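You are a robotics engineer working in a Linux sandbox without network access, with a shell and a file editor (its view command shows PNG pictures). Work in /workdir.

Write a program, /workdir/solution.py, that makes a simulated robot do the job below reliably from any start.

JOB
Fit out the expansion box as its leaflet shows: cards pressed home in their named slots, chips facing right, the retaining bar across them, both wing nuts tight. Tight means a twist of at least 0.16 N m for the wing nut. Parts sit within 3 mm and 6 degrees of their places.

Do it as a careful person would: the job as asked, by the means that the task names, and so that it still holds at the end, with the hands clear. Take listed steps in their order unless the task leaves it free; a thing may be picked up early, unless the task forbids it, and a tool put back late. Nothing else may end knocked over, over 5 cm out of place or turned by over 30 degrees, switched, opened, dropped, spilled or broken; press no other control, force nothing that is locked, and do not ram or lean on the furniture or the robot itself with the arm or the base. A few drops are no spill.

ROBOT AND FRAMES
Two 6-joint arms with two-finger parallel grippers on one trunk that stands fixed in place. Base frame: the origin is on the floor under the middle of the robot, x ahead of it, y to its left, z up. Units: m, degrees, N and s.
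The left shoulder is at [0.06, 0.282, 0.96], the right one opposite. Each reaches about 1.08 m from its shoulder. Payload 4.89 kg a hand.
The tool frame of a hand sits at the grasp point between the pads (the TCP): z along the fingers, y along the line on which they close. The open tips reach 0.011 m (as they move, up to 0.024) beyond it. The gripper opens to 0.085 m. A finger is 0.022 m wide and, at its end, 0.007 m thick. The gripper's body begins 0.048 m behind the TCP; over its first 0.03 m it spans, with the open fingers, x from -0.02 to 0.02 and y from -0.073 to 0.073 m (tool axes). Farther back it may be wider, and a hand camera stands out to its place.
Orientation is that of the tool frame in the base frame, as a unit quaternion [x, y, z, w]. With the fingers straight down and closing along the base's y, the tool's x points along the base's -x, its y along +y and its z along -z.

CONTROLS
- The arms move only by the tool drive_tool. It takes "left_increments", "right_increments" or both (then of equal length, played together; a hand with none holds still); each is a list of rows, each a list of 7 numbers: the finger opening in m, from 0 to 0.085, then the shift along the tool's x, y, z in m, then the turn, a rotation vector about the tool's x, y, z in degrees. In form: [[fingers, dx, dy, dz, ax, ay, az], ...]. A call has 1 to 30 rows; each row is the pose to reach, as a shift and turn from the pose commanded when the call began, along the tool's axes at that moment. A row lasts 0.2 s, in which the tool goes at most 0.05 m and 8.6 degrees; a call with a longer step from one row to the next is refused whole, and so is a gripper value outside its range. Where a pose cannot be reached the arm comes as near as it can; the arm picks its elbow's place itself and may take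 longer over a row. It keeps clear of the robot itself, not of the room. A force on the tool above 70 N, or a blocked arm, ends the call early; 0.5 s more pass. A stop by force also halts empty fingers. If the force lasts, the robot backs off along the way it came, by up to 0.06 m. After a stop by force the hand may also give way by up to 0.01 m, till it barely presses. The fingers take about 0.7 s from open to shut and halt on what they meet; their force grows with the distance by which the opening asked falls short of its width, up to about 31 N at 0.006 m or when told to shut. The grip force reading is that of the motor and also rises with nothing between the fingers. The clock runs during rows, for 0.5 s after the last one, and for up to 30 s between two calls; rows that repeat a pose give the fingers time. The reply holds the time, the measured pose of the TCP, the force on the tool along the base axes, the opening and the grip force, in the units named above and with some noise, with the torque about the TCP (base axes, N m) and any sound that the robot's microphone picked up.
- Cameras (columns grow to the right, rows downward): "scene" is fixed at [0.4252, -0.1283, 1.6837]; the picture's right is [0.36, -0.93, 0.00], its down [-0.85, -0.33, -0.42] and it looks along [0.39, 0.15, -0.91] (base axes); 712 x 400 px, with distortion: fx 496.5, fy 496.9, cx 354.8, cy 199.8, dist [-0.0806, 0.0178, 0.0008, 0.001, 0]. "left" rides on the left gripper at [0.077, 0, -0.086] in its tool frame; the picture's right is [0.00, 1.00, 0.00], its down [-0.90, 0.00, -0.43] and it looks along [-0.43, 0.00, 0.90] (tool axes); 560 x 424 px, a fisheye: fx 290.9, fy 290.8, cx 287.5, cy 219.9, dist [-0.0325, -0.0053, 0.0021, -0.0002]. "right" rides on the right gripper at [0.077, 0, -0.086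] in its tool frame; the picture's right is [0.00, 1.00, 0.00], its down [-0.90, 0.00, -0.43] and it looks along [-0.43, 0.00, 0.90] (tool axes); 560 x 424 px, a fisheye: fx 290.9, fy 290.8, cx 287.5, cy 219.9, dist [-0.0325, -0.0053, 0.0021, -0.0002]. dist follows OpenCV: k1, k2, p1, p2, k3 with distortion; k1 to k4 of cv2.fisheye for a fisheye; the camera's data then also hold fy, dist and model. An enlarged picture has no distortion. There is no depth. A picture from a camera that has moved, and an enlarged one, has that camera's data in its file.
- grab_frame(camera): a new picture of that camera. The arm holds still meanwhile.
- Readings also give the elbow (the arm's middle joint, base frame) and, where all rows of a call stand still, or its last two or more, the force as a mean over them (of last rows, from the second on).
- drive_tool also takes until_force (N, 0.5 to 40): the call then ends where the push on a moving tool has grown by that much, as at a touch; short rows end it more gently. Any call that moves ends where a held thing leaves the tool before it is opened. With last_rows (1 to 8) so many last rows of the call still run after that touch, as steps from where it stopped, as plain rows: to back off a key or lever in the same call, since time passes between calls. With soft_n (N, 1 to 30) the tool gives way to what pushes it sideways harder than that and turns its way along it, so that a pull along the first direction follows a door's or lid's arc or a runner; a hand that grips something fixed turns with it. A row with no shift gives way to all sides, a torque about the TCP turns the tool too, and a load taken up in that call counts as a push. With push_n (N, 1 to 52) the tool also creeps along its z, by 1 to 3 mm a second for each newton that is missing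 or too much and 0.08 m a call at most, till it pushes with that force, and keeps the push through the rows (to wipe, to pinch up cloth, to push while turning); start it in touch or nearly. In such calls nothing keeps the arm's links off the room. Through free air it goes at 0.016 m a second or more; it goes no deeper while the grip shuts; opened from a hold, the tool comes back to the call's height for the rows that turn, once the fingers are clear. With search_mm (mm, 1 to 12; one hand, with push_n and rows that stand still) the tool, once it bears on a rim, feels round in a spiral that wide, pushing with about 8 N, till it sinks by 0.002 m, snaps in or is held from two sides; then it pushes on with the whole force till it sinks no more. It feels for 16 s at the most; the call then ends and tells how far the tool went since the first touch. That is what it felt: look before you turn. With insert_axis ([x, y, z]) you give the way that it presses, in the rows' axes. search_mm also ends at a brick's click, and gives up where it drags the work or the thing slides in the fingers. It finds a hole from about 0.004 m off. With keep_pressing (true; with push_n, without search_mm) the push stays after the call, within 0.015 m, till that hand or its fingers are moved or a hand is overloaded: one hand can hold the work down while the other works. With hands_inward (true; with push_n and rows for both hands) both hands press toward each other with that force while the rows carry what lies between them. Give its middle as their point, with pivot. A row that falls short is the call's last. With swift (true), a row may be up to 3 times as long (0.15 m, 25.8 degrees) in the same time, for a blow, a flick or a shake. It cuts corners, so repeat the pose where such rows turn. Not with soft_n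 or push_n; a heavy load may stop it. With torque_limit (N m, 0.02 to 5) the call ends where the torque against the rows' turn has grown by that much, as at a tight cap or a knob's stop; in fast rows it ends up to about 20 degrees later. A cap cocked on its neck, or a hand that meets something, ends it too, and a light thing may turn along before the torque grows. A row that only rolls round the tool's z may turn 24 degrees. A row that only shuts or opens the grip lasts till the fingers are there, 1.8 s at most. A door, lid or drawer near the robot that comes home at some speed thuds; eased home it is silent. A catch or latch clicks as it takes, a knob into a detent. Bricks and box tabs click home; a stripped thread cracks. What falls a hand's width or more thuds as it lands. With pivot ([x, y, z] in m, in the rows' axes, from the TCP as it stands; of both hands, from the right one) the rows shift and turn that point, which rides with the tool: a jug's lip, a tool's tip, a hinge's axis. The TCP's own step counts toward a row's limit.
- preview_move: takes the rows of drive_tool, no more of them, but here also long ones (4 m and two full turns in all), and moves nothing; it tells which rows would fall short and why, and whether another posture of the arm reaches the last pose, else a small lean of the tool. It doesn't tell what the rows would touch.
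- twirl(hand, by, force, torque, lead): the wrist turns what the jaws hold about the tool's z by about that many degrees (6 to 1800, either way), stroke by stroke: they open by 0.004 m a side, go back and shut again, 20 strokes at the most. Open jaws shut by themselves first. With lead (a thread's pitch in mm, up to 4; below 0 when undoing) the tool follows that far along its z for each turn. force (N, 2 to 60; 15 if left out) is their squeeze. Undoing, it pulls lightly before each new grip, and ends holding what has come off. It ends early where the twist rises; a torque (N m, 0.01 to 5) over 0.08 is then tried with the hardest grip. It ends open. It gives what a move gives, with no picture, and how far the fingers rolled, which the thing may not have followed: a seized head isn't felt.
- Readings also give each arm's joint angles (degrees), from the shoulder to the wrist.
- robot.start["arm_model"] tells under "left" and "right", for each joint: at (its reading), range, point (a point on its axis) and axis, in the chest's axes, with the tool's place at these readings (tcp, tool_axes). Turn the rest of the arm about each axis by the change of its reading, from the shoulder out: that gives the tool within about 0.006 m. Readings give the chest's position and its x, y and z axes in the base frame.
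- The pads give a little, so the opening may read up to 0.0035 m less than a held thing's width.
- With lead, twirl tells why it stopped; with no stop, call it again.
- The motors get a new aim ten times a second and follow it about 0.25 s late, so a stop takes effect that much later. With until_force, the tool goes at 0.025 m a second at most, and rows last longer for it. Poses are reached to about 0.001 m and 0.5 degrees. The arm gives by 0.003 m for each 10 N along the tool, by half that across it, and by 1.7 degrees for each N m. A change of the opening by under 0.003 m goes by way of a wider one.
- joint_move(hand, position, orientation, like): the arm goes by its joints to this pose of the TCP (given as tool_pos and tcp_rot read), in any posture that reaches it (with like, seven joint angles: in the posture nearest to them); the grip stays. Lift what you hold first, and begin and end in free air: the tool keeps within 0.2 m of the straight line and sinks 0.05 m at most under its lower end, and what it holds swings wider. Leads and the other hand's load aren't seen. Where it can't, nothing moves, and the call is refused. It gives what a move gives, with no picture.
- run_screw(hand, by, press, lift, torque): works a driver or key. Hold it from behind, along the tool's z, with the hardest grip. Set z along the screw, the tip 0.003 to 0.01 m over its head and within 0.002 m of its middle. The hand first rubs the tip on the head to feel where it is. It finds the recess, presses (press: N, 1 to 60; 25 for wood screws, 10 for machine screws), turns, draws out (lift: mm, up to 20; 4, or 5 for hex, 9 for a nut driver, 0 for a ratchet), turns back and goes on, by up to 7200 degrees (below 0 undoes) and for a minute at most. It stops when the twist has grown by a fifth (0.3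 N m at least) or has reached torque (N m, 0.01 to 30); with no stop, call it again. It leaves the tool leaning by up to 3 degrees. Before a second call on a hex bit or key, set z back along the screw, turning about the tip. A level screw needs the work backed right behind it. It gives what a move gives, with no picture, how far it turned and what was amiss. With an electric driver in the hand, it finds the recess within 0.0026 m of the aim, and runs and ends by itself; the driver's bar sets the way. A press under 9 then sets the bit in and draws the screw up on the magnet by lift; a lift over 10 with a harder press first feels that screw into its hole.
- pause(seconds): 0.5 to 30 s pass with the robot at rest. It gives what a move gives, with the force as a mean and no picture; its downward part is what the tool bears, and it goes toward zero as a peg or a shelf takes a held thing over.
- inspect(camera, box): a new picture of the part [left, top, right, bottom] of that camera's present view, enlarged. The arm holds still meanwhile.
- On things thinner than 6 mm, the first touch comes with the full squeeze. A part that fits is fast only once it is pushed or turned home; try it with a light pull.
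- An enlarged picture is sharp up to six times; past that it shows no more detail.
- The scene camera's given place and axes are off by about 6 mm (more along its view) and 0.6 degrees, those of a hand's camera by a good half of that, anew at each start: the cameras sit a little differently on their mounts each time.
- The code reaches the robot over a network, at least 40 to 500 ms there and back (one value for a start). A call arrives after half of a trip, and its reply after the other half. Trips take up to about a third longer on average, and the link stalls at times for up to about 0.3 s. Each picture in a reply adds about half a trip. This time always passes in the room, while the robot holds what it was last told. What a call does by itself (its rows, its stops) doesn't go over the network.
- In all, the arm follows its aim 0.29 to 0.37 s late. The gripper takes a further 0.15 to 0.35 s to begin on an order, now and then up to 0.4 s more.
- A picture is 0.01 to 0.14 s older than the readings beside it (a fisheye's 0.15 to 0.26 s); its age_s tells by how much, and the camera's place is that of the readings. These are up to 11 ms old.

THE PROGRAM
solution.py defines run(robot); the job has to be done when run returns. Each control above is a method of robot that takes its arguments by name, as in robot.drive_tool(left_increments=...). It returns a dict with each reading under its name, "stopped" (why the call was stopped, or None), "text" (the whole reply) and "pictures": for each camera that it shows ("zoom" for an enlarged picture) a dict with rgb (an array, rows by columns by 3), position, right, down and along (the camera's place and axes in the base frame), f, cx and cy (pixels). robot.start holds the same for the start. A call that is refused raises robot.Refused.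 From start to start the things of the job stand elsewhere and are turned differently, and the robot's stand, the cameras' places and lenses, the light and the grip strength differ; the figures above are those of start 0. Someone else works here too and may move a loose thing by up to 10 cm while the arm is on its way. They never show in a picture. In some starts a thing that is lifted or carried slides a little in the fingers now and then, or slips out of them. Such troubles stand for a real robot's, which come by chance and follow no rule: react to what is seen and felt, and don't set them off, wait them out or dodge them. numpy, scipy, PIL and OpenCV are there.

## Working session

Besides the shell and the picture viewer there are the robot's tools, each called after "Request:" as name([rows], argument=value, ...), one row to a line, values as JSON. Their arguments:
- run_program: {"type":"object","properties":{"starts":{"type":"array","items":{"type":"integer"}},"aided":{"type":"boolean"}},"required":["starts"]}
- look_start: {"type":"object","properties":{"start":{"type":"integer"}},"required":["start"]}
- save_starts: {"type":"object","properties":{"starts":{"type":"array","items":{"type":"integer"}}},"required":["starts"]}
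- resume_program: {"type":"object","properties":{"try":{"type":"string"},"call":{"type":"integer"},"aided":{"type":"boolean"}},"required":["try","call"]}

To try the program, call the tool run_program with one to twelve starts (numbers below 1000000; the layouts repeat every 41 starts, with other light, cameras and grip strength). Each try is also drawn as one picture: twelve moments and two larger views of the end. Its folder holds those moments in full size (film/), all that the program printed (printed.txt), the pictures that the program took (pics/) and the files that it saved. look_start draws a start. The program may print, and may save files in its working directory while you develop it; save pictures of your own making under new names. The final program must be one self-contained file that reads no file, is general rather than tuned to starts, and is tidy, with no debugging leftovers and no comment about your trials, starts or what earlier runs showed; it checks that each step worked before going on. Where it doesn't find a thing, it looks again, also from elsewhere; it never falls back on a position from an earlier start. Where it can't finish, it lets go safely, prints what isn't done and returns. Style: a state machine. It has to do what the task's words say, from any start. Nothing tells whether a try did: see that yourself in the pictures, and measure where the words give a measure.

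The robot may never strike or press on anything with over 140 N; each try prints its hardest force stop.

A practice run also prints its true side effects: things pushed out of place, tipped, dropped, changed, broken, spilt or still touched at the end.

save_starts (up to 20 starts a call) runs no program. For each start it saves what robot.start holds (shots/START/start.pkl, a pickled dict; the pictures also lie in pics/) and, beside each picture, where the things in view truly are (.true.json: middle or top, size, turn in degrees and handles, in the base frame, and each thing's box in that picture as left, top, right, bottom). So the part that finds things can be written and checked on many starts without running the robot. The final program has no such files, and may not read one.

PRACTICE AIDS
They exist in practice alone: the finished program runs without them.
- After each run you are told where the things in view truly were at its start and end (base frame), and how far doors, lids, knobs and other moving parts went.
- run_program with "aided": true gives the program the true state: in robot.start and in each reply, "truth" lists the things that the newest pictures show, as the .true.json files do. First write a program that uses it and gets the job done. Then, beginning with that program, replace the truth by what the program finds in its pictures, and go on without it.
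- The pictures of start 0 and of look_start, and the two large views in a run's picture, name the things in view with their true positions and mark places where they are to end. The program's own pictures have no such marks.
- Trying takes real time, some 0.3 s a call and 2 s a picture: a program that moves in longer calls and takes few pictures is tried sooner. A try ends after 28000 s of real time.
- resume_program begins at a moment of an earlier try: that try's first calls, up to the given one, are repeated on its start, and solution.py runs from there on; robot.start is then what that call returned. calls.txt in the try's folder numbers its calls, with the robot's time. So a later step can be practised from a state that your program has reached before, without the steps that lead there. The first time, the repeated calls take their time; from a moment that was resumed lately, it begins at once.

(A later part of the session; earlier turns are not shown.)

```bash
    def choose_grasp(self, part):
        """The arm and grasp that serve best at both ends; else the best for taking the part up."""
        low, best = self.obstacles(but=part), (-np.inf, None, None)
        for grasp in sorted(part.shape.grasps, key=lambda g: g.cost):
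            tool = part.pose @ grasp.tool
            for arm in self.arms:
                cost = grasp.cost + 0.15 * (arm is not self.arm) + 0.5 * sum(
                    norm(turn_of(inv(grasp.tool) @ failed.tool)) < 20 for failed in part.failed)
                if 1.2 - cost <= best[0]:
                    continue
                ease = self.ease(arm, [tool, shifted(tool, UP * part.shape.lift)], grasp.opening, low)
                if ease is None or ease - cost <= best[0]:
                    continue
                seat = self.best_seat(arm, part, inv(grasp.tool), grasp.width, low)
                score = (min(ease, seat[0]) if seat else ease - 3) - cost
                if score > best[0]:
                    best = (score, arm, grasp)
        if best[1] is None:
            raise Trouble(f"no hand can grasp the {part.name}")
        return best[1:]

    def spinners(self, arm, point):
        """(ease, arm, pose) of ways to set the tool on a stud, leaning only if reach asks for it."""
        low, options = np.zeros((0, 3)), []
        for lean in (0, 3, 6, 9):
            tool = tool_pose(point + UP * 0.015 * np.radians(lean), heading(point - arm.shoulder), lean,
                             tip_depth(STRADDLE))
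            for turn in (0, 45, -45):
                middle = tool @ level((0, 0, 0), turn - arm.posture(tool).roll)
                tools = [shifted(middle, UP * 0.02) @ level((0, 0, 0), roll)
                         for roll in np.linspace(-STROKE, STROKE, 7)]
                ease = self.ease(arm, tools, AROUND, low)
                if ease is not None:
                    options.append((ease - lean / 30 + 0.15 * (arm is self.arm), arm, middle))
        return options
E
cat > src/j_job.py <<'E'


# -------------------------------------------------------------------------------------- the job

TIGHT = 0.24            # N m, measured at rest; the job asks for 0.16
STRADDLE = 0.015        # opening with which the pads clear the hub and push the wings
AROUND = 0.044          # opening with which they pass round the wings
STROKE = 104.0          # how far the wrist turns to each side of its middle
WING_PLAY = 28.0        # how far the wings lag behind the fingers that push them
NUDGES = [(0, 0), (0, 0), (0, 1), (0, -1), (1, 0), (-1, 0)]    # ways to shift the aim after so many misses
TRIES = 12


class Job(Planner):
    """The state machine. Each state is a method that returns the next one, or None at the end."""

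    def __init__(self, robot):
        super().__init__(robot)
        self.first_views = [View(arm, arm.lens) for arm in self.arms]
        self.part = self.parts[0]
        self.tries = 0

    def run(self):
        state = self.find_box
        while state:
            try:
                state = state()
            except Trouble as trouble:
                print(trouble)
                state = self.recover

    def find_box(self):
        sightings = sorted((option for view in self.first_views for option in hunt_box(view)[:1]),
                           key=lambda option: option[0])
        points = [place[:3, 3] for _, place in sightings] + [0.75 * direction(yaw) for yaw in (0, 40, -40)]
        self.arm = self.nearest_arm(points[0])
        self.park(self.other(self.arm))
        for point in points:
            self.box = self.box_near(np.r_[point[:2], TABLE_HEIGHT + RIM])
            if self.box is not None:
                return self.survey
        raise Trouble("the box is not to be found")

    def survey(self):
        self.park(self.other(self.arm))
        self.measure_leaflet(self.arm, 0.55 - 0.04 * (self.tries % 3))
        for arm in (self.arm, self.other(self.arm)):
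            if norm(self.box[:3, 3] - arm.shoulder) < 1.0:
                self.calibrate(arm)
        return self.find_part

    def next_part(self):
        self.part.done, self.tries = True, 0
        print(f"the {self.part.name} is in place")
        self.part = next((part for part in self.parts if not part.done), None)
        return self.find_part if self.part else self.finish

    def find_part(self):
        part = self.part
        part.pose = self.search(part)
        if part.origin is None:
            part.origin = part.pose
            self.stands += [(part.pose, part.shape.stand)] if len(part.shape.stand) else []
        return self.pick

    def take(self, arm, grasp):
        """Closes in on the part, looks at it once more and grips it."""
        part = self.part
        self.travel(arm, shifted(part.pose @ grasp.tool, UP * 0.04), grasp.opening)
        seen = self.measure(arm, part, part.pose, (0.004, 0.004, 0.0005, 0.3, 0.5, 6 if part.shape is NUT else 2))
        if seen is None:
            raise Trouble(f"the {part.name} is not where it was")
        part.pose = seen
        over = shifted(part.pose @ grasp.tool, UP * 0.025)
        arm.settle(over, UP * tip_depth(grasp.opening))
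        part.failed.append(grasp)
        if not arm.feel(-UP * 0.025):
            raise Trouble(f"the fingers met something on the way to the {part.name}")
        arm.grip(0)
        if abs(arm.width - grasp.width) > 0.003:
            arm.grip(grasp.opening)
            raise Trouble(f"the fingers did not close on the {part.name}")
        part.failed.pop()
        arm.load, arm.held = part, inv(grasp.tool)

    def pick(self):
        arm, grasp = self.choose_grasp(self.part)
        self.take(self.calibrate(arm), grasp)
        arm.shift(UP * 0.024, step=0.008, rest=0)
        arm.shift(UP * (self.part.shape.lift - 0.024), step=0.025, rest=0)
        return self.carry

    def hand_over(self):
        """The other hand takes the card by its side, so that this one can take a new grip."""
        arm, card = self.arm, self.part
        helper = self.other(arm)
        toward = -45 * helper.side
        places = [level((0.63, 0.1 * arm.side, 1.12), toward + turn) for turn in (90, -90)]
        self.travel(arm, min((place @ inv(arm.held) for place in places), key=lambda t: abs(arm.posture(t).roll)))
        self.measure_held(arm)
        card.pose = arm.tool @ arm.held
        edge = -np.sign(card.pose[:3, 1] @ direction(toward))
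        vice = card.pose @ tool_pose((0, 0.055 * edge, -0.05), -90 * edge, 90, 0.004)
        self.travel(helper, vice @ pose((0, 0, -0.1)), 0.035)
        helper.come_to_rest()
        if not helper.feel(vice[:3, 3] - helper.aim[:3, 3], step=0.005):
            raise Trouble(f"the {helper.name} hand met something on the way to the {card.name}")
        helper.grip(0)
        helper.load, helper.held = card, inv(helper.tool) @ card.pose
        self.let_go(arm)
        return self.take_back

    def take_back(self):
        arm, card = self.arm, self.part
        helper, low = self.other(arm), self.obstacles()
        seats = [(self.best_seat(arm, card, inv(grasp.tool), grasp.width, low), grasp) for grasp in card.shape.grasps]
        options = [(seat[0] - grasp.cost, grasp) for seat, grasp in seats if seat]
        if not options:
            raise Trouble(f"the {arm.name} hand does not reach the slot of the {card.name}")
        self.take(arm, max(options, key=lambda option: option[0])[1])
        helper.load = None
        helper.grip(0.035)
        helper.move(helper.aim @ pose((0, 0, -0.1)), step=0.02, rest=0)
        self.park(helper)
        return self.carry

    def carry(self):
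        """Brings the part to just over its place, measuring both the box and the part as it is held."""
        arm, part = self.arm, self.part
        option = self.best_seat(arm, part, arm.held, arm.width, self.obstacles())
        if option is None:
            return self.hand_over if part.shape is CARD else self.give_up
        nudge = np.multiply(NUDGES[part.misses % len(NUDGES)], 0.0009)
        seat = pose((*nudge, 0)) @ inv(self.box) @ option[1]
        over = shifted(self.box @ seat @ inv(arm.held), UP * (part.shape.entry + 0.02))
        self.travel(arm, self.raised(over, arm.width, arm.cargo()))
        if not self.measure_box(arm):
            raise Trouble("the box has moved")
        for _ in range(4):
            planned = arm.cargo()
            self.measure_held(arm)
            tool = shifted(self.box @ seat @ inv(arm.held), UP * (part.shape.entry + 0.005))
            nose = put(arm.held, UP * part.shape.solids[:, 0, 2].min())
            steady = np.abs(arm.cargo() - planned).max() < 0.0012
            near = norm(put(tool, nose) - put(arm.tool, nose)) < 0.003
            if not near:
                arm.move(shifted(tool, UP * (arm.aim[2, 3] - tool[2, 3])), tool, step=0.015, rest=1)
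            arm.settle(tool, nose)
            if near and steady:
                break
        return {CARD: self.press_card, BAR: self.lower_bar, NUT: self.start_nut}[part.shape]

    def height_left(self):
        """How far the held part still is above its place."""
        return (self.arm.tool @ self.arm.held - self.box @ self.part.seat)[2, 3]

    def missed(self, reason):
        self.part.misses += 1
        return Trouble(f"the {self.part.name} {reason}")

    def let_go(self, arm, extra=0.008):
        arm.load, place = None, arm.tool @ arm.held
        arm.grip(arm.width + extra)
        arm.shift(UP * 0.04, step=0.015)
        return place

    def press_card(self):
        arm, card = self.arm, self.part
        arm.heard = ""
        arm.feel(UP * (0.013 - self.height_left()), force=10)
        if self.height_left() > 0.03:
            raise self.missed("missed its guides")
        for force in (12, 12):
            arm.shift(-UP * (self.height_left() + 0.012), step=0.003, rest=1, until_force=force)
            if arm.heard:
                break
        if self.height_left() > 0.005 and not arm.heard:
            raise self.missed("does not go home")
        card.pose = self.let_go(arm)
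        return self.check_seat

    def lower_bar(self):
        arm, bar = self.arm, self.part
        arm.feel(UP * (0.001 - self.height_left()), step=0.003)
        arm.shift(UP * 0.001, rest=1)
        self.measure_held(arm)
        ends = put(arm.tool @ arm.held, [(x, 0, 0) for x in POST_X])[:, 2] - self.table - BAR_HOME
        if ends.max() > BAR.entry - 0.004:
            raise self.missed("missed a stud")
        bar.pose = self.let_go(arm)
        return self.check_seat

    def check_seat(self):
        part = self.part
        seat = self.box @ part.seat
        seat = min((seat @ level((0, 0, 0), yaw) for yaw in part.shape.turns), key=lambda s: norm(s - part.pose))
        seen = self.measure(self.arm, part, shifted(seat, UP * 0.003), (0.0015, 0.0015, 0.008, 1, 1, 0.5))
        if seen is not None:
            part.pose = seen
        if seen is None or norm((seen - seat)[:3, 3]) > 0.0027:
            raise self.missed("does not sit in its place")
        part.seated = True
        return self.next_part

    def start_nut(self):
        """Turns the nut onto its thread, and makes sure with a light pull before letting go."""
        arm, nut = self.arm, self.part
        arm.shift(-UP * 0.012, step=0.002, rest=0, until_force=2.5)
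        arm.shift(-UP * 0.0012, rest=1)
        axis = (arm.tool @ arm.held)[:3, 3]
        arm.move(*(turned(arm.aim, axis, UP * yaw) for yaw in np.linspace(0, NUT.sweep[-1], 13)[1:]))
        arm.shift(UP * 0.004, step=0.002, rest=3)
        if arm.force[2] > -1.5:
            raise self.missed("did not take its thread")
        arm.shift(-UP * 0.003, rest=1)
        nut.pose = self.let_go(arm)
        nut.seated = True
        return self.run_nut_down

    def run_nut_down(self):
        """Pushes the wings round, half a turn at a stroke, until the nut bears and then is tight."""
        nut = self.part
        point = put(self.box, nut.seat[:3, 3]) + UP * 0.003
        options = [option for arm in self.arms for option in self.spinners(arm, point)]
        if not options:
            raise Trouble(f"no hand reaches the {nut.name}")
        arm = self.calibrate(max(options, key=lambda option: option[0])[1])
        self.look_at(arm, point, 0.18)
        self.measure_box(arm)
        point = put(self.box, nut.seat[:3, 3]) + UP * 0.003
        seen = self.measure(arm, nut, level(point, heading(nut.pose[:3, 0])), (0.0015, 0.0015, 0.005, 0, 0, 90))
        if seen is None or norm((seen[:3, 3] - point)[:2]) > 0.003:
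            nut.seated = False
            raise Trouble(f"the {nut.name} is not on its stud")
        nut.pose = seen
        middle = max(self.spinners(arm, point), key=lambda option: option[0])[2]
        wings = heading(middle[:3, 0]) - heading(seen[:3, 0])
        roll = (wings + STROKE) % 180 - STROKE
        target = middle @ level((0, 0, 0), roll)
        self.travel(arm, shifted(target, UP * 0.03), AROUND)
        arm.settle(shifted(target, UP * 0.03), UP * tip_depth(STRADDLE))
        if not arm.feel(-UP * 0.03):
            raise Trouble(f"the fingers met the {nut.name}")
        for _ in range(20):
            arm.grip(STRADDLE)
            if arm.width > STRADDLE + 0.004:
                raise Trouble(f"the fingers are askew on the {nut.name}")
            tight = arm.roll(STROKE - roll, torque_limit=0.12) and self.tighten(arm)
            arm.grip(AROUND)
            if tight:
                arm.shift(UP * 0.04)
                return self.next_part
            reached = turn_of(inv(middle) @ arm.aim)[2]
            roll = (reached - WING_PLAY + STROKE + 2) % 180 - STROKE - 2
            arm.roll(roll - reached, middle @ level((0, 0, 0), roll))
        raise Trouble(f"the {nut.name} does not come tight")

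    def twist(self, arm):
        """The twist that the fingers put on the nut, once it has come to rest."""
        readings = []
        for seconds in (1.5, 0.5, 0.5, 0.5, 0.5):
            arm.wait(seconds)
            readings.append(-arm.moment @ arm.tool[:3, 2])
        return np.mean(readings)

    def tighten(self, arm):
        """Turns on in small steps while the nut bears. Returns whether it is tight."""
        for attempt in range(12):
            twist = self.twist(arm)
            if twist >= TIGHT:
                print(f"the {self.part.name} is tight at {twist:.2f} N m")
                return True
            step = np.clip((TIGHT - twist) * 80, 4, 12)
            if twist < 0.05 and attempt > 2 or arm.posture(arm.aim).roll + step > ROLL_RANGE:
                break
            arm.drive([arm.aim @ level((0, 0, 0), step * share) for share in (0.25, 0.5, 0.75, 1)])
        return False

    def recover(self):
        self.tries += 1
        for arm in self.arms:
            if arm.load and arm.width < 0.001:
                arm.load.pose, arm.load = arm.tool @ arm.held, None
        if self.tries > TRIES or self.part is None:
            return self.give_up if self.tries < TRIES + 4 else None
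        if self.box is None:
            return self.find_box
        if not any(arm.calibrated for arm in self.arms):
            return self.survey
        if self.arm.load:
            return self.carry
        if self.other(self.arm).load:
            return self.take_back
        return self.run_nut_down if self.part.seated else self.find_part

    def give_up(self):
        """Puts down what is still in a hand, as near as can be to where it came from."""
        for arm in self.arms:
            if arm.load:
                self.use(arm)
                back = self.raised(arm.load.origin @ inv(arm.held), arm.width, arm.cargo())
                self.travel(arm, self.drawn_in(arm, back, LEAST_SLACK, 0.012))
                arm.feel(-UP * (put(arm.aim, arm.cargo())[:, 2].min() - self.table + 0.005))
                self.let_go(arm)
        return self.finish

    def finish(self):
        for arm in self.arms:
            self.park(arm)


def run(robot):
    job = Job(robot)
    job.run()
    left = [part.name for part in job.parts if not part.done]
    print("not done: " + ", ".join(left) if left else "the expansion box is fitted out")
E
python3 - <<'E'
p='/workdir/dev/src/c_parts.py'; s=open(p).read()
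s=s.replace('''    pose: np.ndarray = None     # where it was last seen
''','''    origin: np.ndarray = None   # where it was first seen
    pose: np.ndarray = None     # where it was last seen
    failed: list = field(default_factory=list)      # grasps that did not work
    misses: int = 0             # tries to set it in that did not work
''')
open(p,'w').write(s)
p='/workdir/dev/src/a_head.py'; s=open(p).read()
s=s.replace("import dataclass, replace","import dataclass, field, replace")
open(p,'w').write(s)
p='/workdir/dev/src/e_vision.py'; s=open(p).read()
s=s.replace('''Returns the box's pose and how
    far the edges still are from their places."""''','''Returns the box's pose."""''')
s=s.replace('''        fits = [(view, box) for view, _ in fits]
    return box, left''','''        fits = [(view, box) for view, _ in fits]
    if left > 0.0004:
        raise Trouble(f"the views of the {arm.name} camera do not agree")
    return box''')
s=s.replace("if share > 0.4]","if share > BOX.trust]")
open(p,'w').write(s)
p='/workdir/dev/src/d_arm.py'; s=open(p).read()
s=s.replace("if self.load and self.width < 0.003:","if self.load and self.width < 0.001:")
open(p,'w').write(s)
p='/workdir/dev/off.py'; s=open(p).read()
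s=s.replace("SRC=['a_head.py','b_robot.py','c_parts.py','d_arm.py']+sorted(os.path.basename(p) for p in glob.glob('/workdir/dev/src/[ef]_*.py'))+['g_job.py']","SRC=sorted(os.path.basename(p) for p in glob.glob('/workdir/dev/src/[a-k]_*.py'))")
open(p,'w').write(s)
E
cat > build.sh <<'E'
#!/bin/bash
cd /workdir/dev/src; cat [a-k]_*.py $1 > /workdir/solution.py; python3 -m py_compile /workdir/solution.py && wc -l /workdir/solution.py
E
grep -n "helper width\|0.0057" -r old/*.py | head -3; python3 -c "
from off import *
L,arms,B=loadc('025_start9')
for run in RUNS[1:]:
    L,arms,B=loadc(run); F,hw,back,top=find_leaflet([mk(L[k],arms) for k in (2,1,3)],B)
    bl=[(B,[block(.115,.08,(0,.14))]),(F,[block(hw,(0,.2),(0,top/3)),block(hw,(back/3,.2),(0,top)),block(2,(back,2),(-1,1))])]
    for e in L:
        if e['tag']!='find': continue
        v=mk(e,arms); Ts=[tpose(t,NUT) for t in tr(e,'wing nut') if t['centre'][2]<.8]
        if Ts: print(run,len(Ts),[f'{c:.2f}/{min(norm((X-T)[:3,3]) for T in Ts)*1000:.0f}' for c,X in hunt_specks(v,.74,bl)])
"
```

```text
git 127
024_start7 2 ['0.00/0', '0.00/2']
024_start7 2 ['0.00/0', '0.00/1']
024_start7 1 ['0.00/2']
024_start8 2 ['0.00/1', '0.00/2']
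024_start8 2 ['0.00/1', '0.00/1']
024_start8 2 ['0.00/1', '0.00/1']
024_start8 1 ['0.00/2']
025_start1 2 ['0.00/2', '0.00/3']
025_start1 2 ['0.00/1', '0.00/4']
025_start1 1 ['0.00/1']
025_start1 1 ['0.00/3']
025_start10 2 ['0.00/2', '0.00/2']
025_start10 2 ['0.00/1', '0.00/2', '0.84/15']
025_start10 2 ['0.00/1', '0.00/2', '0.81/15']
025_start10 2 ['0.00/0', '0.00/1']
025_start10 2 ['0.00/0', '0.00/2']
025_start10 1 ['0.00/1']
025_start11 2 ['0.41/602', '0.66/566', '0.67/691', '0.74/682']
025_start11 2 ['0.51/600', '0.58/687', '0.66/569']
025_start11 2 ['0.00/4', '0.01/1']
025_start11 1 ['0.00/2']
025_start12 2 ['0.00/2', '0.00/1', '0.50/280']
025_start12 1 ['0.00/1']
025_start8 2 ['0.00/1', '0.00/2']
025_start8 1 ['0.00/2']
025_start8 1 ['0.00/1']
025_start9 2 ['0.01/3', '0.01/4']
025_start9 2 ['0.00/1', '0.00/2']
025_start9 2 ['0.00/2', '0.00/1']
025_start9 1 ['0.00/1']
025_start9 1 ['0.00/1']
```

```bash
cd /workdir; ls; ls dev dev/src dev/old; cat dev/build.sh; wc -l dev/src/*; cat dev/src/a_head.py dev/src/b_robot.py
```

```text
__pycache__
dev
mont.py
pics
runs
shots
solution.py
start0
tab.py
view
dev:
build.sh
cal.pkl
cal0.pkl
cal1.pkl
e1.py
e2.py
e3.py
e4.py
e5.py
e6.py
e7.py
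e8.py
e9.py
g1.py
g2.py
g3.py
g4.py
g5.py
g6.py
g7.py
g8.py
geo.py
lay.py
off.py
old
r1.py
show.py
show2.py
shp.py
src
t_ik.py
t_plan.py
t_plan2.py
v1.py
v10.py
v11.py
v12.py
v13.py
v14.py
v15.py
v2.py
v3.py
v4.py
v5.py
v6.py
v7.py
v8.py
v9.py
x_lib.py

dev/old:
g_job_1.py
solution_truth.py
src_1
z_tmp.py
z_truth.py
z_x1.py

dev/src:
a_head.py
b_robot.py
c_parts.py
d_arm.py
e_vision.py
f_find.py
g_moves.py
h_looks.py
i_plans.py
j_job.py
#!/bin/bash
cd /workdir/dev/src; cat [a-k]_*.py $1 > /workdir/solution.py; python3 -m py_compile /workdir/solution.py && wc -l /workdir/solution.py
  151 dev/src/a_head.py
   71 dev/src/b_robot.py
  153 dev/src/c_parts.py
  135 dev/src/d_arm.py
  249 dev/src/e_vision.py
  131 dev/src/f_find.py
  105 dev/src/g_moves.py
  147 dev/src/h_looks.py
   67 dev/src/i_plans.py
  316 dev/src/j_job.py
 1525 total
"""Fits out the expansion box: five cards, the retaining bar, two wing nuts.

Poses are 4 x 4 matrices, in the base frame unless named otherwise; units are m, degrees and N.
A solid is a pair of corners (low, high) of a block in its owner's frame.
"""
import itertools
from dataclasses import dataclass, field, replace
from functools import cached_property

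import cv2
import numpy as np
from numpy.linalg import inv, norm
from scipy.spatial.transform import Rotation

UP = np.array([0.0, 0.0, 1.0])


# ---------------------------------------------------------------------------------------- poses

def pose(position=(0, 0, 0), turn=(0, 0, 0)):
    """A pose from a position and a rotation vector."""
    result = np.eye(4)
    result[:3, :3] = cv2.Rodrigues(np.radians(np.array(turn, float)))[0]
    result[:3, 3] = position
    return result


def level(position, yaw):
    return pose(position, UP * yaw)


def put(frame, points):
    """Points given in a frame, as that frame's parent sees them."""
    return np.asarray(points, float) @ frame[:3, :3].T + frame[:3, 3]


def shifted(frame, shift):
    return pose(shift) @ frame


def turned(frame, point, turn):
    """A pose turned about a point of the base frame."""
    return pose(point, turn) @ pose(-np.asarray(point)) @ frame


def turn_of(frame):
    return Rotation.from_matrix(frame[:3, :3]).as_rotvec(degrees=True)


def heading(vector):
    return np.degrees(np.arctan2(vector[1], vector[0]))


def direction(yaw):
    return np.array([np.cos(np.radians(yaw)), np.sin(np.radians(yaw)), 0.0])


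def between(first, last, share):
    """The pose so far along the straight way from one pose to another."""
    result = first @ pose(turn=share * turn_of(inv(first) @ last))
    result[:3, 3] += share * (last[:3, 3] - first[:3, 3])
    return result


def tool_pose(point, yaw, lean=0.0, depth=0.0):
    """The tool with its fingers down and its camera facing along yaw. A lean tips the fingers
    that way too. The point lies on the tool's axis, depth beyond the TCP."""
    return level(point, yaw) @ pose(turn=(0, 180 - lean, 0)) @ pose((0, 0, -depth))


# --------------------------------------------------------------------------------------- solids

def block(x, y, z):
    """A solid from three spans; a single number stands for a span of that much each way."""
    return np.array([(-s, s) if np.isscalar(s) else sorted(s) for s in (x, y, z)], float).T


def corners(solids):
    return np.array([c for solid in solids for c in itertools.product(*solid.T)])


def shell(solids, spacing=0.008):
    """Points spread over the faces of solids."""
    points = []
    for low, high in solids:
        steps = [np.linspace(a, b, int((b - a) / spacing) + 2) for a, b in zip(low, high)]
        grid = np.stack(np.meshgrid(*steps), -1).reshape(-1, 3)
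        points.append(grid[((grid == low) | (grid == high)).any(1)])
    return np.concatenate(points)


def distance(points, solids):
    """The least distance from points to solids; below 0 where one lies inside."""
    if not len(points):
        return np.inf
    solids = np.asarray(solids)
    out = np.maximum(solids[:, 0] - points[:, None], points[:, None] - solids[:, 1])
    return (norm(np.maximum(out, 0), axis=2) + np.minimum(out.max(2), 0)).min()


def hidden(eye, points, solids):
    """Which points have a solid between them and the eye."""
    solids = np.asarray(solids)
    rays = (points - eye)[:, None] + 1e-12
    a, b = (solids[:, 0] - eye) / rays, (solids[:, 1] - eye) / rays
    enter, leave = np.minimum(a, b).max(2), np.maximum(a, b).min(2)
    return ((enter < leave) & (enter > 0) & (enter < 1 - 0.0015 / norm(rays, axis=2))).any(1)


def rectangle(x, y):
    (x0, y0, _), (x1, y1, _) = block(x, y, 0)
    return [(x0, y0), (x1, y0), (x1, y1), (x0, y1)]


def circle(radius, x=0.0, count=16):
    """A counter-clockwise outline whose sides touch a circle."""
    reach = radius / np.cos(np.pi / count)
    return [(reach * direction(yaw))[:2] + (x, 0) for yaw in np.arange(count) * 360 / count]


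def prism(outline, top, bottom=None, spacing=0.004, frame=np.eye(4)):
    """Edge samples of an outline (counter-clockwise; clockwise for a hole) drawn out along z.
    A sample is four vectors: its place, its direction and the normals of the two faces that meet there."""
    def line(first, last, *faces):
        count = max(1, round(norm(last - first) / spacing))
        return [(first + (last - first) * (k + 0.5) / count, (last - first) / norm(last - first), *faces)
                for k in range(count)]

    points = np.c_[outline, np.zeros(len(outline))]
    sides = np.cross(np.roll(points, -1, 0) - points, UP)
    sides /= norm(sides, axis=1, keepdims=True)
    samples = []
    for first, last, side, earlier in zip(points, np.roll(points, -1, 0), sides, np.roll(sides, 1, 0)):
        samples += line(first + top * UP, last + top * UP, UP, UP if bottom is None else side)
        if bottom is not None:
            samples += line(first + bottom * UP, last + bottom * UP, -UP, side)
            if top - bottom > spacing and side @ earlier < 0.5:
                samples += line(first + bottom * UP, first + top * UP, side, earlier)
    samples = np.array(samples) @ frame[:3, :3].T
    samples[:, 0] += frame[:3, 3]
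    return samples


def stressed(edges, axis, weight):
    """Edge samples in which those that run along an axis count so many times."""
    return np.repeat(edges, np.where(np.abs(edges[:, 1, axis]) > 0.9, weight, 1), axis=0)


def patch(colour, xs, ys, z):
    """Spots of a colour on a grid. A spot is two vectors: its place and its colour."""
    return np.array([((x, y, z), colour) for x in xs for y in ys], float)


# ------------------------------------------------------------------------------------ the robot

SIDES = {"left": 1, "right": -1}
SHOULDER = np.array([0.06, -0.42, 0.96])     # on the right arm's first axis; the left mirrors it
UPPER_ARM, FOREARM = 0.425, 0.392
WRIST_ASIDE, WRIST_AHEAD, WRIST_TO_TCP = 0.134, 0.1, 0.242
LINK_RADIUS = 0.055
ROLL_RANGE = 172.0
CAMERA_MOUNT = pose((0.077, 0, -0.087), (0, -25.5, 0)) @ pose(turn=(0, 0, 90))
WIDE_OPEN = 0.085


@dataclass
class Posture:
    slack: float            # reach left over; below 0 the pose is out of reach
    cramped: bool           # the arm is folded too far, or its wrist is nearly straight
    swing: float            # heading of the arm's plane
    roll: float             # the last joint, counted about the tool's z
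    links: np.ndarray       # points along the wrist and the forearm


def posture(side, tool):
    """How an arm stands for a pose of its tool, elbow up."""
    mirror = np.array([1.0, -side, 1.0])
    x, z = tool[:3, 0] * mirror, tool[:3, 2] * mirror
    wrist = tool[:3, 3] * mirror - WRIST_TO_TCP * z - SHOULDER
    radius = max(norm(wrist[:2]), WRIST_ASIDE)
    swing = heading(wrist) - np.degrees(np.arcsin(WRIST_ASIDE / radius))
    ahead, aside = direction(swing), direction(swing + 90)
    link = np.cross(z, aside)
    straightness = norm(link)
    link /= straightness
    bend = wrist - WRIST_AHEAD * link
    end = bend - WRIST_ASIDE * aside
    span = norm(end)
    lift = np.arctan2(end[2], end @ ahead) + np.arccos(np.clip(
        (span ** 2 + UPPER_ARM ** 2 - FOREARM ** 2) / (2 * span * UPPER_ARM), -1, 1))
    elbow = UPPER_ARM * (np.cos(lift) * ahead + np.sin(lift) * UP)
    links = np.vstack([np.linspace(wrist + 0.06 * z, wrist, 2), np.linspace(wrist, bend, 3)[1:],
                       np.linspace(bend, end, 3)[1:], np.linspace(end, elbow, 7)[1:]])
    roll = np.degrees(np.arctan2(np.cross(x, link) @ z, -x @ link))
    return Posture(UPPER_ARM + FOREARM - span, span < 0.25 or straightness < 0.4,
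                   -side * swing, -side * roll, (links + SHOULDER) * mirror)


def tip_depth(opening):
    """How far the finger tips reach beyond the TCP."""
    return np.interp(opening, (0.025, 0.04, 0.055, 0.07, 0.085), (0.024, 0.0232, 0.021, 0.017, 0.011))


def hand_solids(opening):
    half, tip = opening / 2, tip_depth(opening)
    solids = [block(0.039, 0.039, (-0.16, -0.075)), block(0.02, 0.073, (-0.08, -0.048)),
              block((0.03, 0.1), 0.024, (-0.118, -0.082)), block((-0.052, 0), 0.03, (-0.125, -0.083))]
    for sign in (1, -1):
        solids += [block(0.011, (sign * half, sign * (half + 0.007)), (tip - 0.038, tip)),
                   block(0.0115, (sign * half, sign * (half + 0.0135)), (tip - 0.04, tip - 0.005)),
                   block(0.0195, (sign * half, sign * min(half + 0.046, 0.073)), (-0.05, tip - 0.042))]
    return np.array(solids)


def clearance(side, tool, opening, points):
    """The least distance from the hand, the wrist and the forearm to any of the points."""
    if not len(points):
        return np.inf
    local = put(inv(tool), points)
    links = posture(side, tool).links
    return min(distance(local[norm(local, axis=1) < 0.25], hand_solids(opening)),
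               np.sqrt(((points[:, None] - links) ** 2).sum(2).min()) - LINK_RADIUS)
```

```bash
cd /workdir; cat dev/src/c_parts.py dev/src/d_arm.py
```

```text
# ------------------------------------------------------------------------------------ the parts
# Box: origin on the table under the tub's middle, slots along x, labels on the -y side.
# Card: origin on top of the handle, chips toward +x. Bar: origin on its top, length along x.
# Nut: origin under the hub, wings along x.

TABLE_HEIGHT = 0.74          # a first guess; it is measured on the box
# Colours are shares of red, green and blue, less a third each, with the box's cream as white.
COLOURS = {"memory": (-0.115, 0.125, -0.01), "video": (-0.145, -0.04, 0.185), "sound": (0.24, -0.12, -0.12),
           "disk": (0.15, 0.065, -0.215), "printer": (-0.03, -0.13, 0.16)}    # in the order of slots and steps
GREEN, STEEL, WOOD = COLOURS["memory"], (-0.022, -0.002, 0.024), (0.07, 0.007, -0.077)
SLOT_X = {name: 0.036 * (index - 2) for index, name in enumerate(COLOURS)}
POST_X = (-0.104, 0.104)
MAIN_BOARD, RIM, GUIDE_TOP, STUD_TOP = 0.0117, 0.062, 0.066, 0.119
LABEL_Y = (-0.07854, -0.06466)
CARD_HOME, CARD_IN_HOLDER, CARD_HEIGHT, BOARD_HEIGHT = 0.104, 0.091, 0.086, 0.077
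BAR_HOME, BAR_ON_REST, BAR_THICKNESS = 0.113, 0.023, 0.008
HUB_HEIGHT, HUB_WIDTH, WING_HEIGHT, WING_SPAN = 0.009, 0.013, 0.017, 0.033

BOX_SOLIDS = np.array(
    [block(0.115, (-0.08, -0.06), (0, RIM)), block(0.115, (0.06, 0.0628), (0, RIM))]
    + [block((s * 0.112, s * 0.115), 0.06, (0, RIM)) for s in (1, -1)]
    + [block((x - r, x + r), r, (0, top)) for x in POST_X
       for r, top in ((0.0055, 0.103), (0.003, STUD_TOP))]
    + [block((x - 0.005, x + 0.005), (s * 0.051, s * 0.06), (0, GUIDE_TOP))
       for x in SLOT_X.values() for s in (1, -1)])
CARD_SOLIDS = np.array([block(0.006, 0.027, (-0.016, 0)), block(0.0008, 0.055, (-BOARD_HEIGHT, -0.008)),
                        block(0.0008, (-0.038, 0.018), (-CARD_HEIGHT, -BOARD_HEIGHT))])
BAR_SOLIDS = np.array([block(0.114, 0.01, (-BAR_THICKNESS, 0))])
NUT_SOLIDS = np.array([block(0.0045, 0.0045, (0, HUB_HEIGHT))]
                      + [block((s * 0.009, s * 0.015), 0.0015, (0.006, 0.015)) for s in (1, -1)])
HOLDER_SOLIDS = np.array([block(0.03, 0.045, (-CARD_IN_HOLDER, -0.067))])    # the stretch around one card
REST_SOLIDS = np.array([block(0.08, 0.025, (-BAR_ON_REST, -0.018))]
                       + [block((s * 0.062, s * 0.078), 0.025, (-0.018, -BAR_THICKNESS)) for s in (1, -1)])


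@dataclass(eq=False)
class Model:
    """What a camera is to see of a thing."""
    solids: np.ndarray
    edges: np.ndarray
    spots: np.ndarray
    trust: float            # the share of its edges that a true fit bears out


BOX = Model(
    BOX_SOLIDS,
    np.concatenate([prism(rectangle((x - 0.01644, x + 0.01644), LABEL_Y), RIM) for x in SLOT_X.values()]
                   + [prism(outline, z, spacing=0.006) for outline, z in (
                       (rectangle(0.1149, (-0.08, 0.0628)), RIM), (rectangle(0.112, 0.06), RIM),
                       (rectangle(0.0921, 0.0361), MAIN_BOARD))]),
    np.concatenate([patch(0.7 * np.array(COLOURS[name]), x + np.linspace(-0.013, 0.013, 3), (-0.076, -0.067), RIM)
                    for name, x in SLOT_X.items()]
                   + [patch(GREEN, (-0.054, -0.018, 0.018, 0.054), (-0.015, 0.015), MAIN_BOARD)]),
    0.45)

CARD_EDGES = stressed(np.concatenate([prism(rectangle(0.0058, 0.0267), -0.0003, -0.0155),
                                      prism(rectangle(0.0008, 0.0551), -0.008, -BOARD_HEIGHT)]), 0, 5)
BAR_MODEL = Model(
    BAR_SOLIDS,
    np.concatenate([stressed(prism(rectangle(0.114, 0.01), 0, -0.0077, 0.005), 1, 2)]
                   + [prism(circle(0.00385, x)[::-1], 0) for x in POST_X]),
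    patch(STEEL, np.linspace(-0.094, 0.094, 9), (-0.006, 0.006), 0), 0.74)
WING = [(0.0063, 0.0018), (0.012, 0.004), (0.0165, 0.01), (0.0165, 0.015), (0.014, 0.017), (0.01, 0.016),
        (0.0053, 0.0087)]
NUT_MODEL = Model(
    NUT_SOLIDS,
    np.concatenate([prism(circle(0.00575), HUB_HEIGHT), prism(circle(0.00306), HUB_HEIGHT), prism(circle(0.007), 0)]
                   + [prism(WING, 0.0016, -0.0016, 0.0015, level((0, 0, 0), yaw) @ pose(turn=(90, 0, 0))) for yaw in (0, 180)]),
    np.zeros((0, 2, 3)), 0.65)


def card_model(colour):
    return Model(CARD_SOLIDS, CARD_EDGES, np.concatenate(
        [patch(colour, (-0.0045, 0.0045), np.linspace(-0.024, 0.024, 7), 0),
         patch(colour, (0,), (-0.05, -0.04, 0.04, 0.05), -0.008)]), 0.66)


LEANS = (0, 5, -5, 10, -10, 15, -15, 20, -20, 25, -25, 30, -30)


@dataclass(eq=False)
class Grasp:
    tool: np.ndarray        # the tool's pose in the part's frame
    width: float            # of the part between the pads
    opening: float          # of the fingers as they come and go
    cost: float


def tip_grasp(point, yaw, lean, width, opening, cost=0.0):
    """A grasp that sets the finger tips at a point; with a lean, their lower corners."""
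    across = np.clip(lean / 15, -1, 1) * 0.008
    tool = tool_pose(point, yaw, lean, tip_depth(width)) @ pose((-across, 0, 0))
    return Grasp(tool, width, opening, cost + abs(lean) / 40)


CARD_GRASPS = [Grasp(tool_pose((0, 0, -0.008), yaw, lean, depth), 0.012, 0.022, cost + abs(lean) / 40)
               for depth, cost in ((0.004, 0), (0.01, 0.2), (0.016, 0.5)) for yaw in (90, -90) for lean in LEANS]
BAR_GRASPS = [tip_grasp((x, 0, -0.013), yaw, lean, 0.02, 0.036, abs(x) * 5)
              for x in (0, 0.04, -0.04) for yaw in (0, 180) for lean in LEANS]
NUT_GRASPS = [tip_grasp((0, 0, 0.002), yaw, lean, width, width + 0.013, cost)
              for yaws, width, cost in (((90, -90), WING_SPAN, 0), ((0, 180), HUB_WIDTH, 0.3))
              for yaw in yaws for lean in LEANS + (35, -35)]


@dataclass(eq=False)
class Shape:
    """What all parts of a kind share."""
    solids: np.ndarray
    grasps: list
    rest: float             # height of the origin over the table where the part is laid out
    stand: np.ndarray       # solids of what it is laid out on
    lift: float             # how far it must rise there to be free
    entry: float            # how far over its place it first meets the box
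    release: float          # how far over its place it is let go
    play: tuple             # how far it may shift and turn in the fingers
    turns: tuple            # the yaws in which it fits its place
    sweep: tuple = (0,)     # yaws that it passes through while it is set in

    @property
    def middle(self):
        return corners(self.solids).min(0) / 2 + corners(self.solids).max(0) / 2


CARD = Shape(CARD_SOLIDS, CARD_GRASPS, CARD_IN_HOLDER, HOLDER_SOLIDS, 0.092, GUIDE_TOP + BOARD_HEIGHT - CARD_HOME,
             0, (0.0015, 0.004, 0.016, 5, 1, 1), (0,))
BAR = Shape(BAR_SOLIDS, BAR_GRASPS, BAR_ON_REST, REST_SOLIDS, 0.03, STUD_TOP + BAR_THICKNESS - BAR_HOME,
            0.006, (0.004, 0.0015, 0.012, 1.5, 6, 1), (0, 180))
NUT = Shape(NUT_SOLIDS, NUT_GRASPS, 0, (), 0.03, STUD_TOP - BAR_HOME,
            STUD_TOP - BAR_HOME, (0.0015, 0.003, 0.01, 10, 3, 3), tuple(range(0, 360, 15)), (0, -45, -90))


@dataclass(eq=False)
class Part:
    name: str
    shape: Shape
    seat: np.ndarray            # its place, in the box's frame
    model: Model
    origin: np.ndarray = None   # where it was first seen
    pose: np.ndarray = None     # where it was last seen
    failed: list = field(default_factory=list)      # grasps that did not work
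    misses: int = 0             # tries to set it in that did not work
    seated: bool = False
    done: bool = False


def parts_in_order():
    return ([Part(f"{name} card", CARD, pose((SLOT_X[name], 0, CARD_HOME)), card_model(colour))
             for name, colour in COLOURS.items()]
            + [Part("retaining bar", BAR, pose((0, 0, BAR_HOME)), BAR_MODEL)]
            + [Part(f"{side} wing nut", NUT, pose((x, 0, BAR_HOME)), NUT_MODEL)
               for side, x in zip(("left", "right"), POST_X)])


# ------------------------------------------------------------------------------- arm and camera

class Trouble(Exception):
    """A step did not work out; the state machine looks again and repeats it."""


class Slipped(Trouble):
    """What the hand held has left it."""


class Arm:
    """One arm with its gripper and camera. aim is the pose last commanded, tool the one measured."""

    def __init__(self, robot, name):
        self.robot, self.name, self.side = robot, name, SIDES[name]
        self.shoulder = SHOULDER * (1, -self.side, 1)
        self.lens = robot.start["pictures"][name]
        self.mount, self.balance, self.calibrated = CAMERA_MOUNT, np.float32([0.9, 0.96, 1.16]), False
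        self.heard = ""
        self.note(robot.start)
        self.aim, self.opening, self.still = self.tool, min(self.width, WIDE_OPEN), True
        self.load = None        # the part in the fingers
        self.held = None        # its pose in the tool's frame

    def note(self, reply):
        self.tool = pose(reply[f"{self.name}_tool_pos"])
        self.tool[:3, :3] = Rotation.from_quat(reply[f"{self.name}_tcp_rot"]).as_matrix()
        self.width = reply[f"{self.name}_grip_width"]
        self.force = np.array(reply.get(f"{self.name}_mean force", reply[f"{self.name}_contact_force"]))
        self.moment = np.array(reply[f"{self.name}_moment"])
        self.heard += " ".join(line for line in reply["text"].splitlines() if line.startswith("heard"))

    def posture(self, tool):
        return posture(self.side, tool)

    def cargo(self):
        """Corners of what the hand holds, in the tool's frame."""
        return put(self.held, corners(self.load.shape.solids)) if self.load else np.zeros((0, 3))

    def drive(self, tools, **options):
        """Runs through poses, one to a row. Returns whether a touch or a twist ended it early."""
        while tools:
            steps = [inv(self.aim) @ tool for tool in tools[:30]]
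            steps = list(itertools.takewhile(lambda step: norm(turn_of(step)) < 170, steps))
            rows = [[float(v) for v in (self.opening, *step[:3, 3], *turn_of(step))] for step in steps]
            reply = self.robot.drive_tool(**{f"{self.name}_increments": rows}, **options)
            self.note(reply)
            self.aim, tools, self.still = tools[len(rows) - 1], tools[len(rows):], False
            miss = inv(self.aim) @ self.tool
            short = "short by" in reply["text"] and (norm(miss[:3, 3]) > 0.004 or norm(turn_of(miss)) > 2.5)
            if reply["stopped"] or short:
                self.aim = self.tool
            if self.load and self.width < 0.001:
                raise Slipped(f"the {self.load.name} slipped out of the {self.name} hand")
            if reply["stopped"] and options:
                return True
            if reply["stopped"] or short:
                raise Trouble(f"the {self.name} arm: {reply['stopped'] or 'a move fell short'}")
        return False

    def move(self, *goals, step=0.04, rest=2, **options):
        """Goes straight from pose to pose, then stands still for some rows."""
        tools = [self.aim]
        for goal in goals:
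            start = tools[-1]
            change = inv(start) @ goal
            count = int(np.ceil(max(norm(change[:3, 3]) / step, norm(turn_of(change)) / 8) - 1e-6))
            tools += [between(start, goal, (k + 1) / count) for k in range(count)]
        return self.drive(tools[1:] + [goals[-1]] * rest, **options)

    def shift(self, shift, **options):
        return self.move(shifted(self.aim, shift), **options)

    def feel(self, shift, force=4.0, step=0.004):
        """Moves by a shift unless something bars the way; a passing jolt does not count."""
        goal = shifted(self.aim, shift)
        for _ in range(5):
            before = self.tool[:3, 3]
            if not self.move(goal, step=step, rest=0, until_force=force):
                return True
            if (self.tool[:3, 3] - before) @ shift < 0.001 * norm(shift):
                break
        return False

    def roll(self, angle, goal=None, **options):
        """Turns about the tool's z, by any angle, and ends at a goal close to that if there is one."""
        angles = np.linspace(0, angle, int(abs(angle) / 18) + 2)[1:]
        tools = [self.aim @ level((0, 0, 0), part) for part in angles]
        if goal is not None:
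            tools += [between(tools[-1], goal, 0.5), goal]
        return self.drive(tools, **options)

    def come_to_rest(self):
        """Waits in free air until the tool stands still."""
        if not self.still:
            for _ in range(4):
                before = self.tool
                self.wait()
                if norm((self.tool - before)[:3, 3]) < 0.0005:
                    break
            self.aim, self.still = self.tool, True

    def settle(self, goal, point):
        """Brings the measured pose to a goal, judged at a point of the tool's frame."""
        for _ in range(4):
            self.come_to_rest()
            error = put(goal, point) - put(self.tool, point)
            if norm(error[:2]) < 0.0004 and abs(error[2]) < 0.001 and norm(turn_of(goal @ inv(self.tool))) < 0.5:
                return
            self.move(goal, rest=1)

    def grip(self, opening):
        self.opening = opening
        self.drive([self.aim])

    def wait(self, seconds=0.5):
        self.note(self.robot.pause(seconds=seconds))

    def whole_view(self):
        self.come_to_rest()
        return View(self, self.robot.grab_frame(camera=self.name)["pictures"][self.name])

    def view(self, points, margin=0.01):
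        """An enlarged picture that takes in the points."""
        self.come_to_rest()
        local = put(inv(self.tool @ self.mount), points)
        pixels = project(self.lens, local)
        size = np.array(self.lens["rgb"].shape[1::-1])
        half = np.ptp(pixels, axis=0).max() / 2 + margin * self.lens["f"] / norm(local, axis=1).min()
        half = np.clip(half, 40, 190)
        middle = np.clip((pixels.min(0) + pixels.max(0)) / 2, half, size - half)
        box = [int(v) for v in (*(middle - half), *(middle + half))]
        return View(self, self.robot.inspect(camera=self.name, box=box)["pictures"]["zoom"])
```

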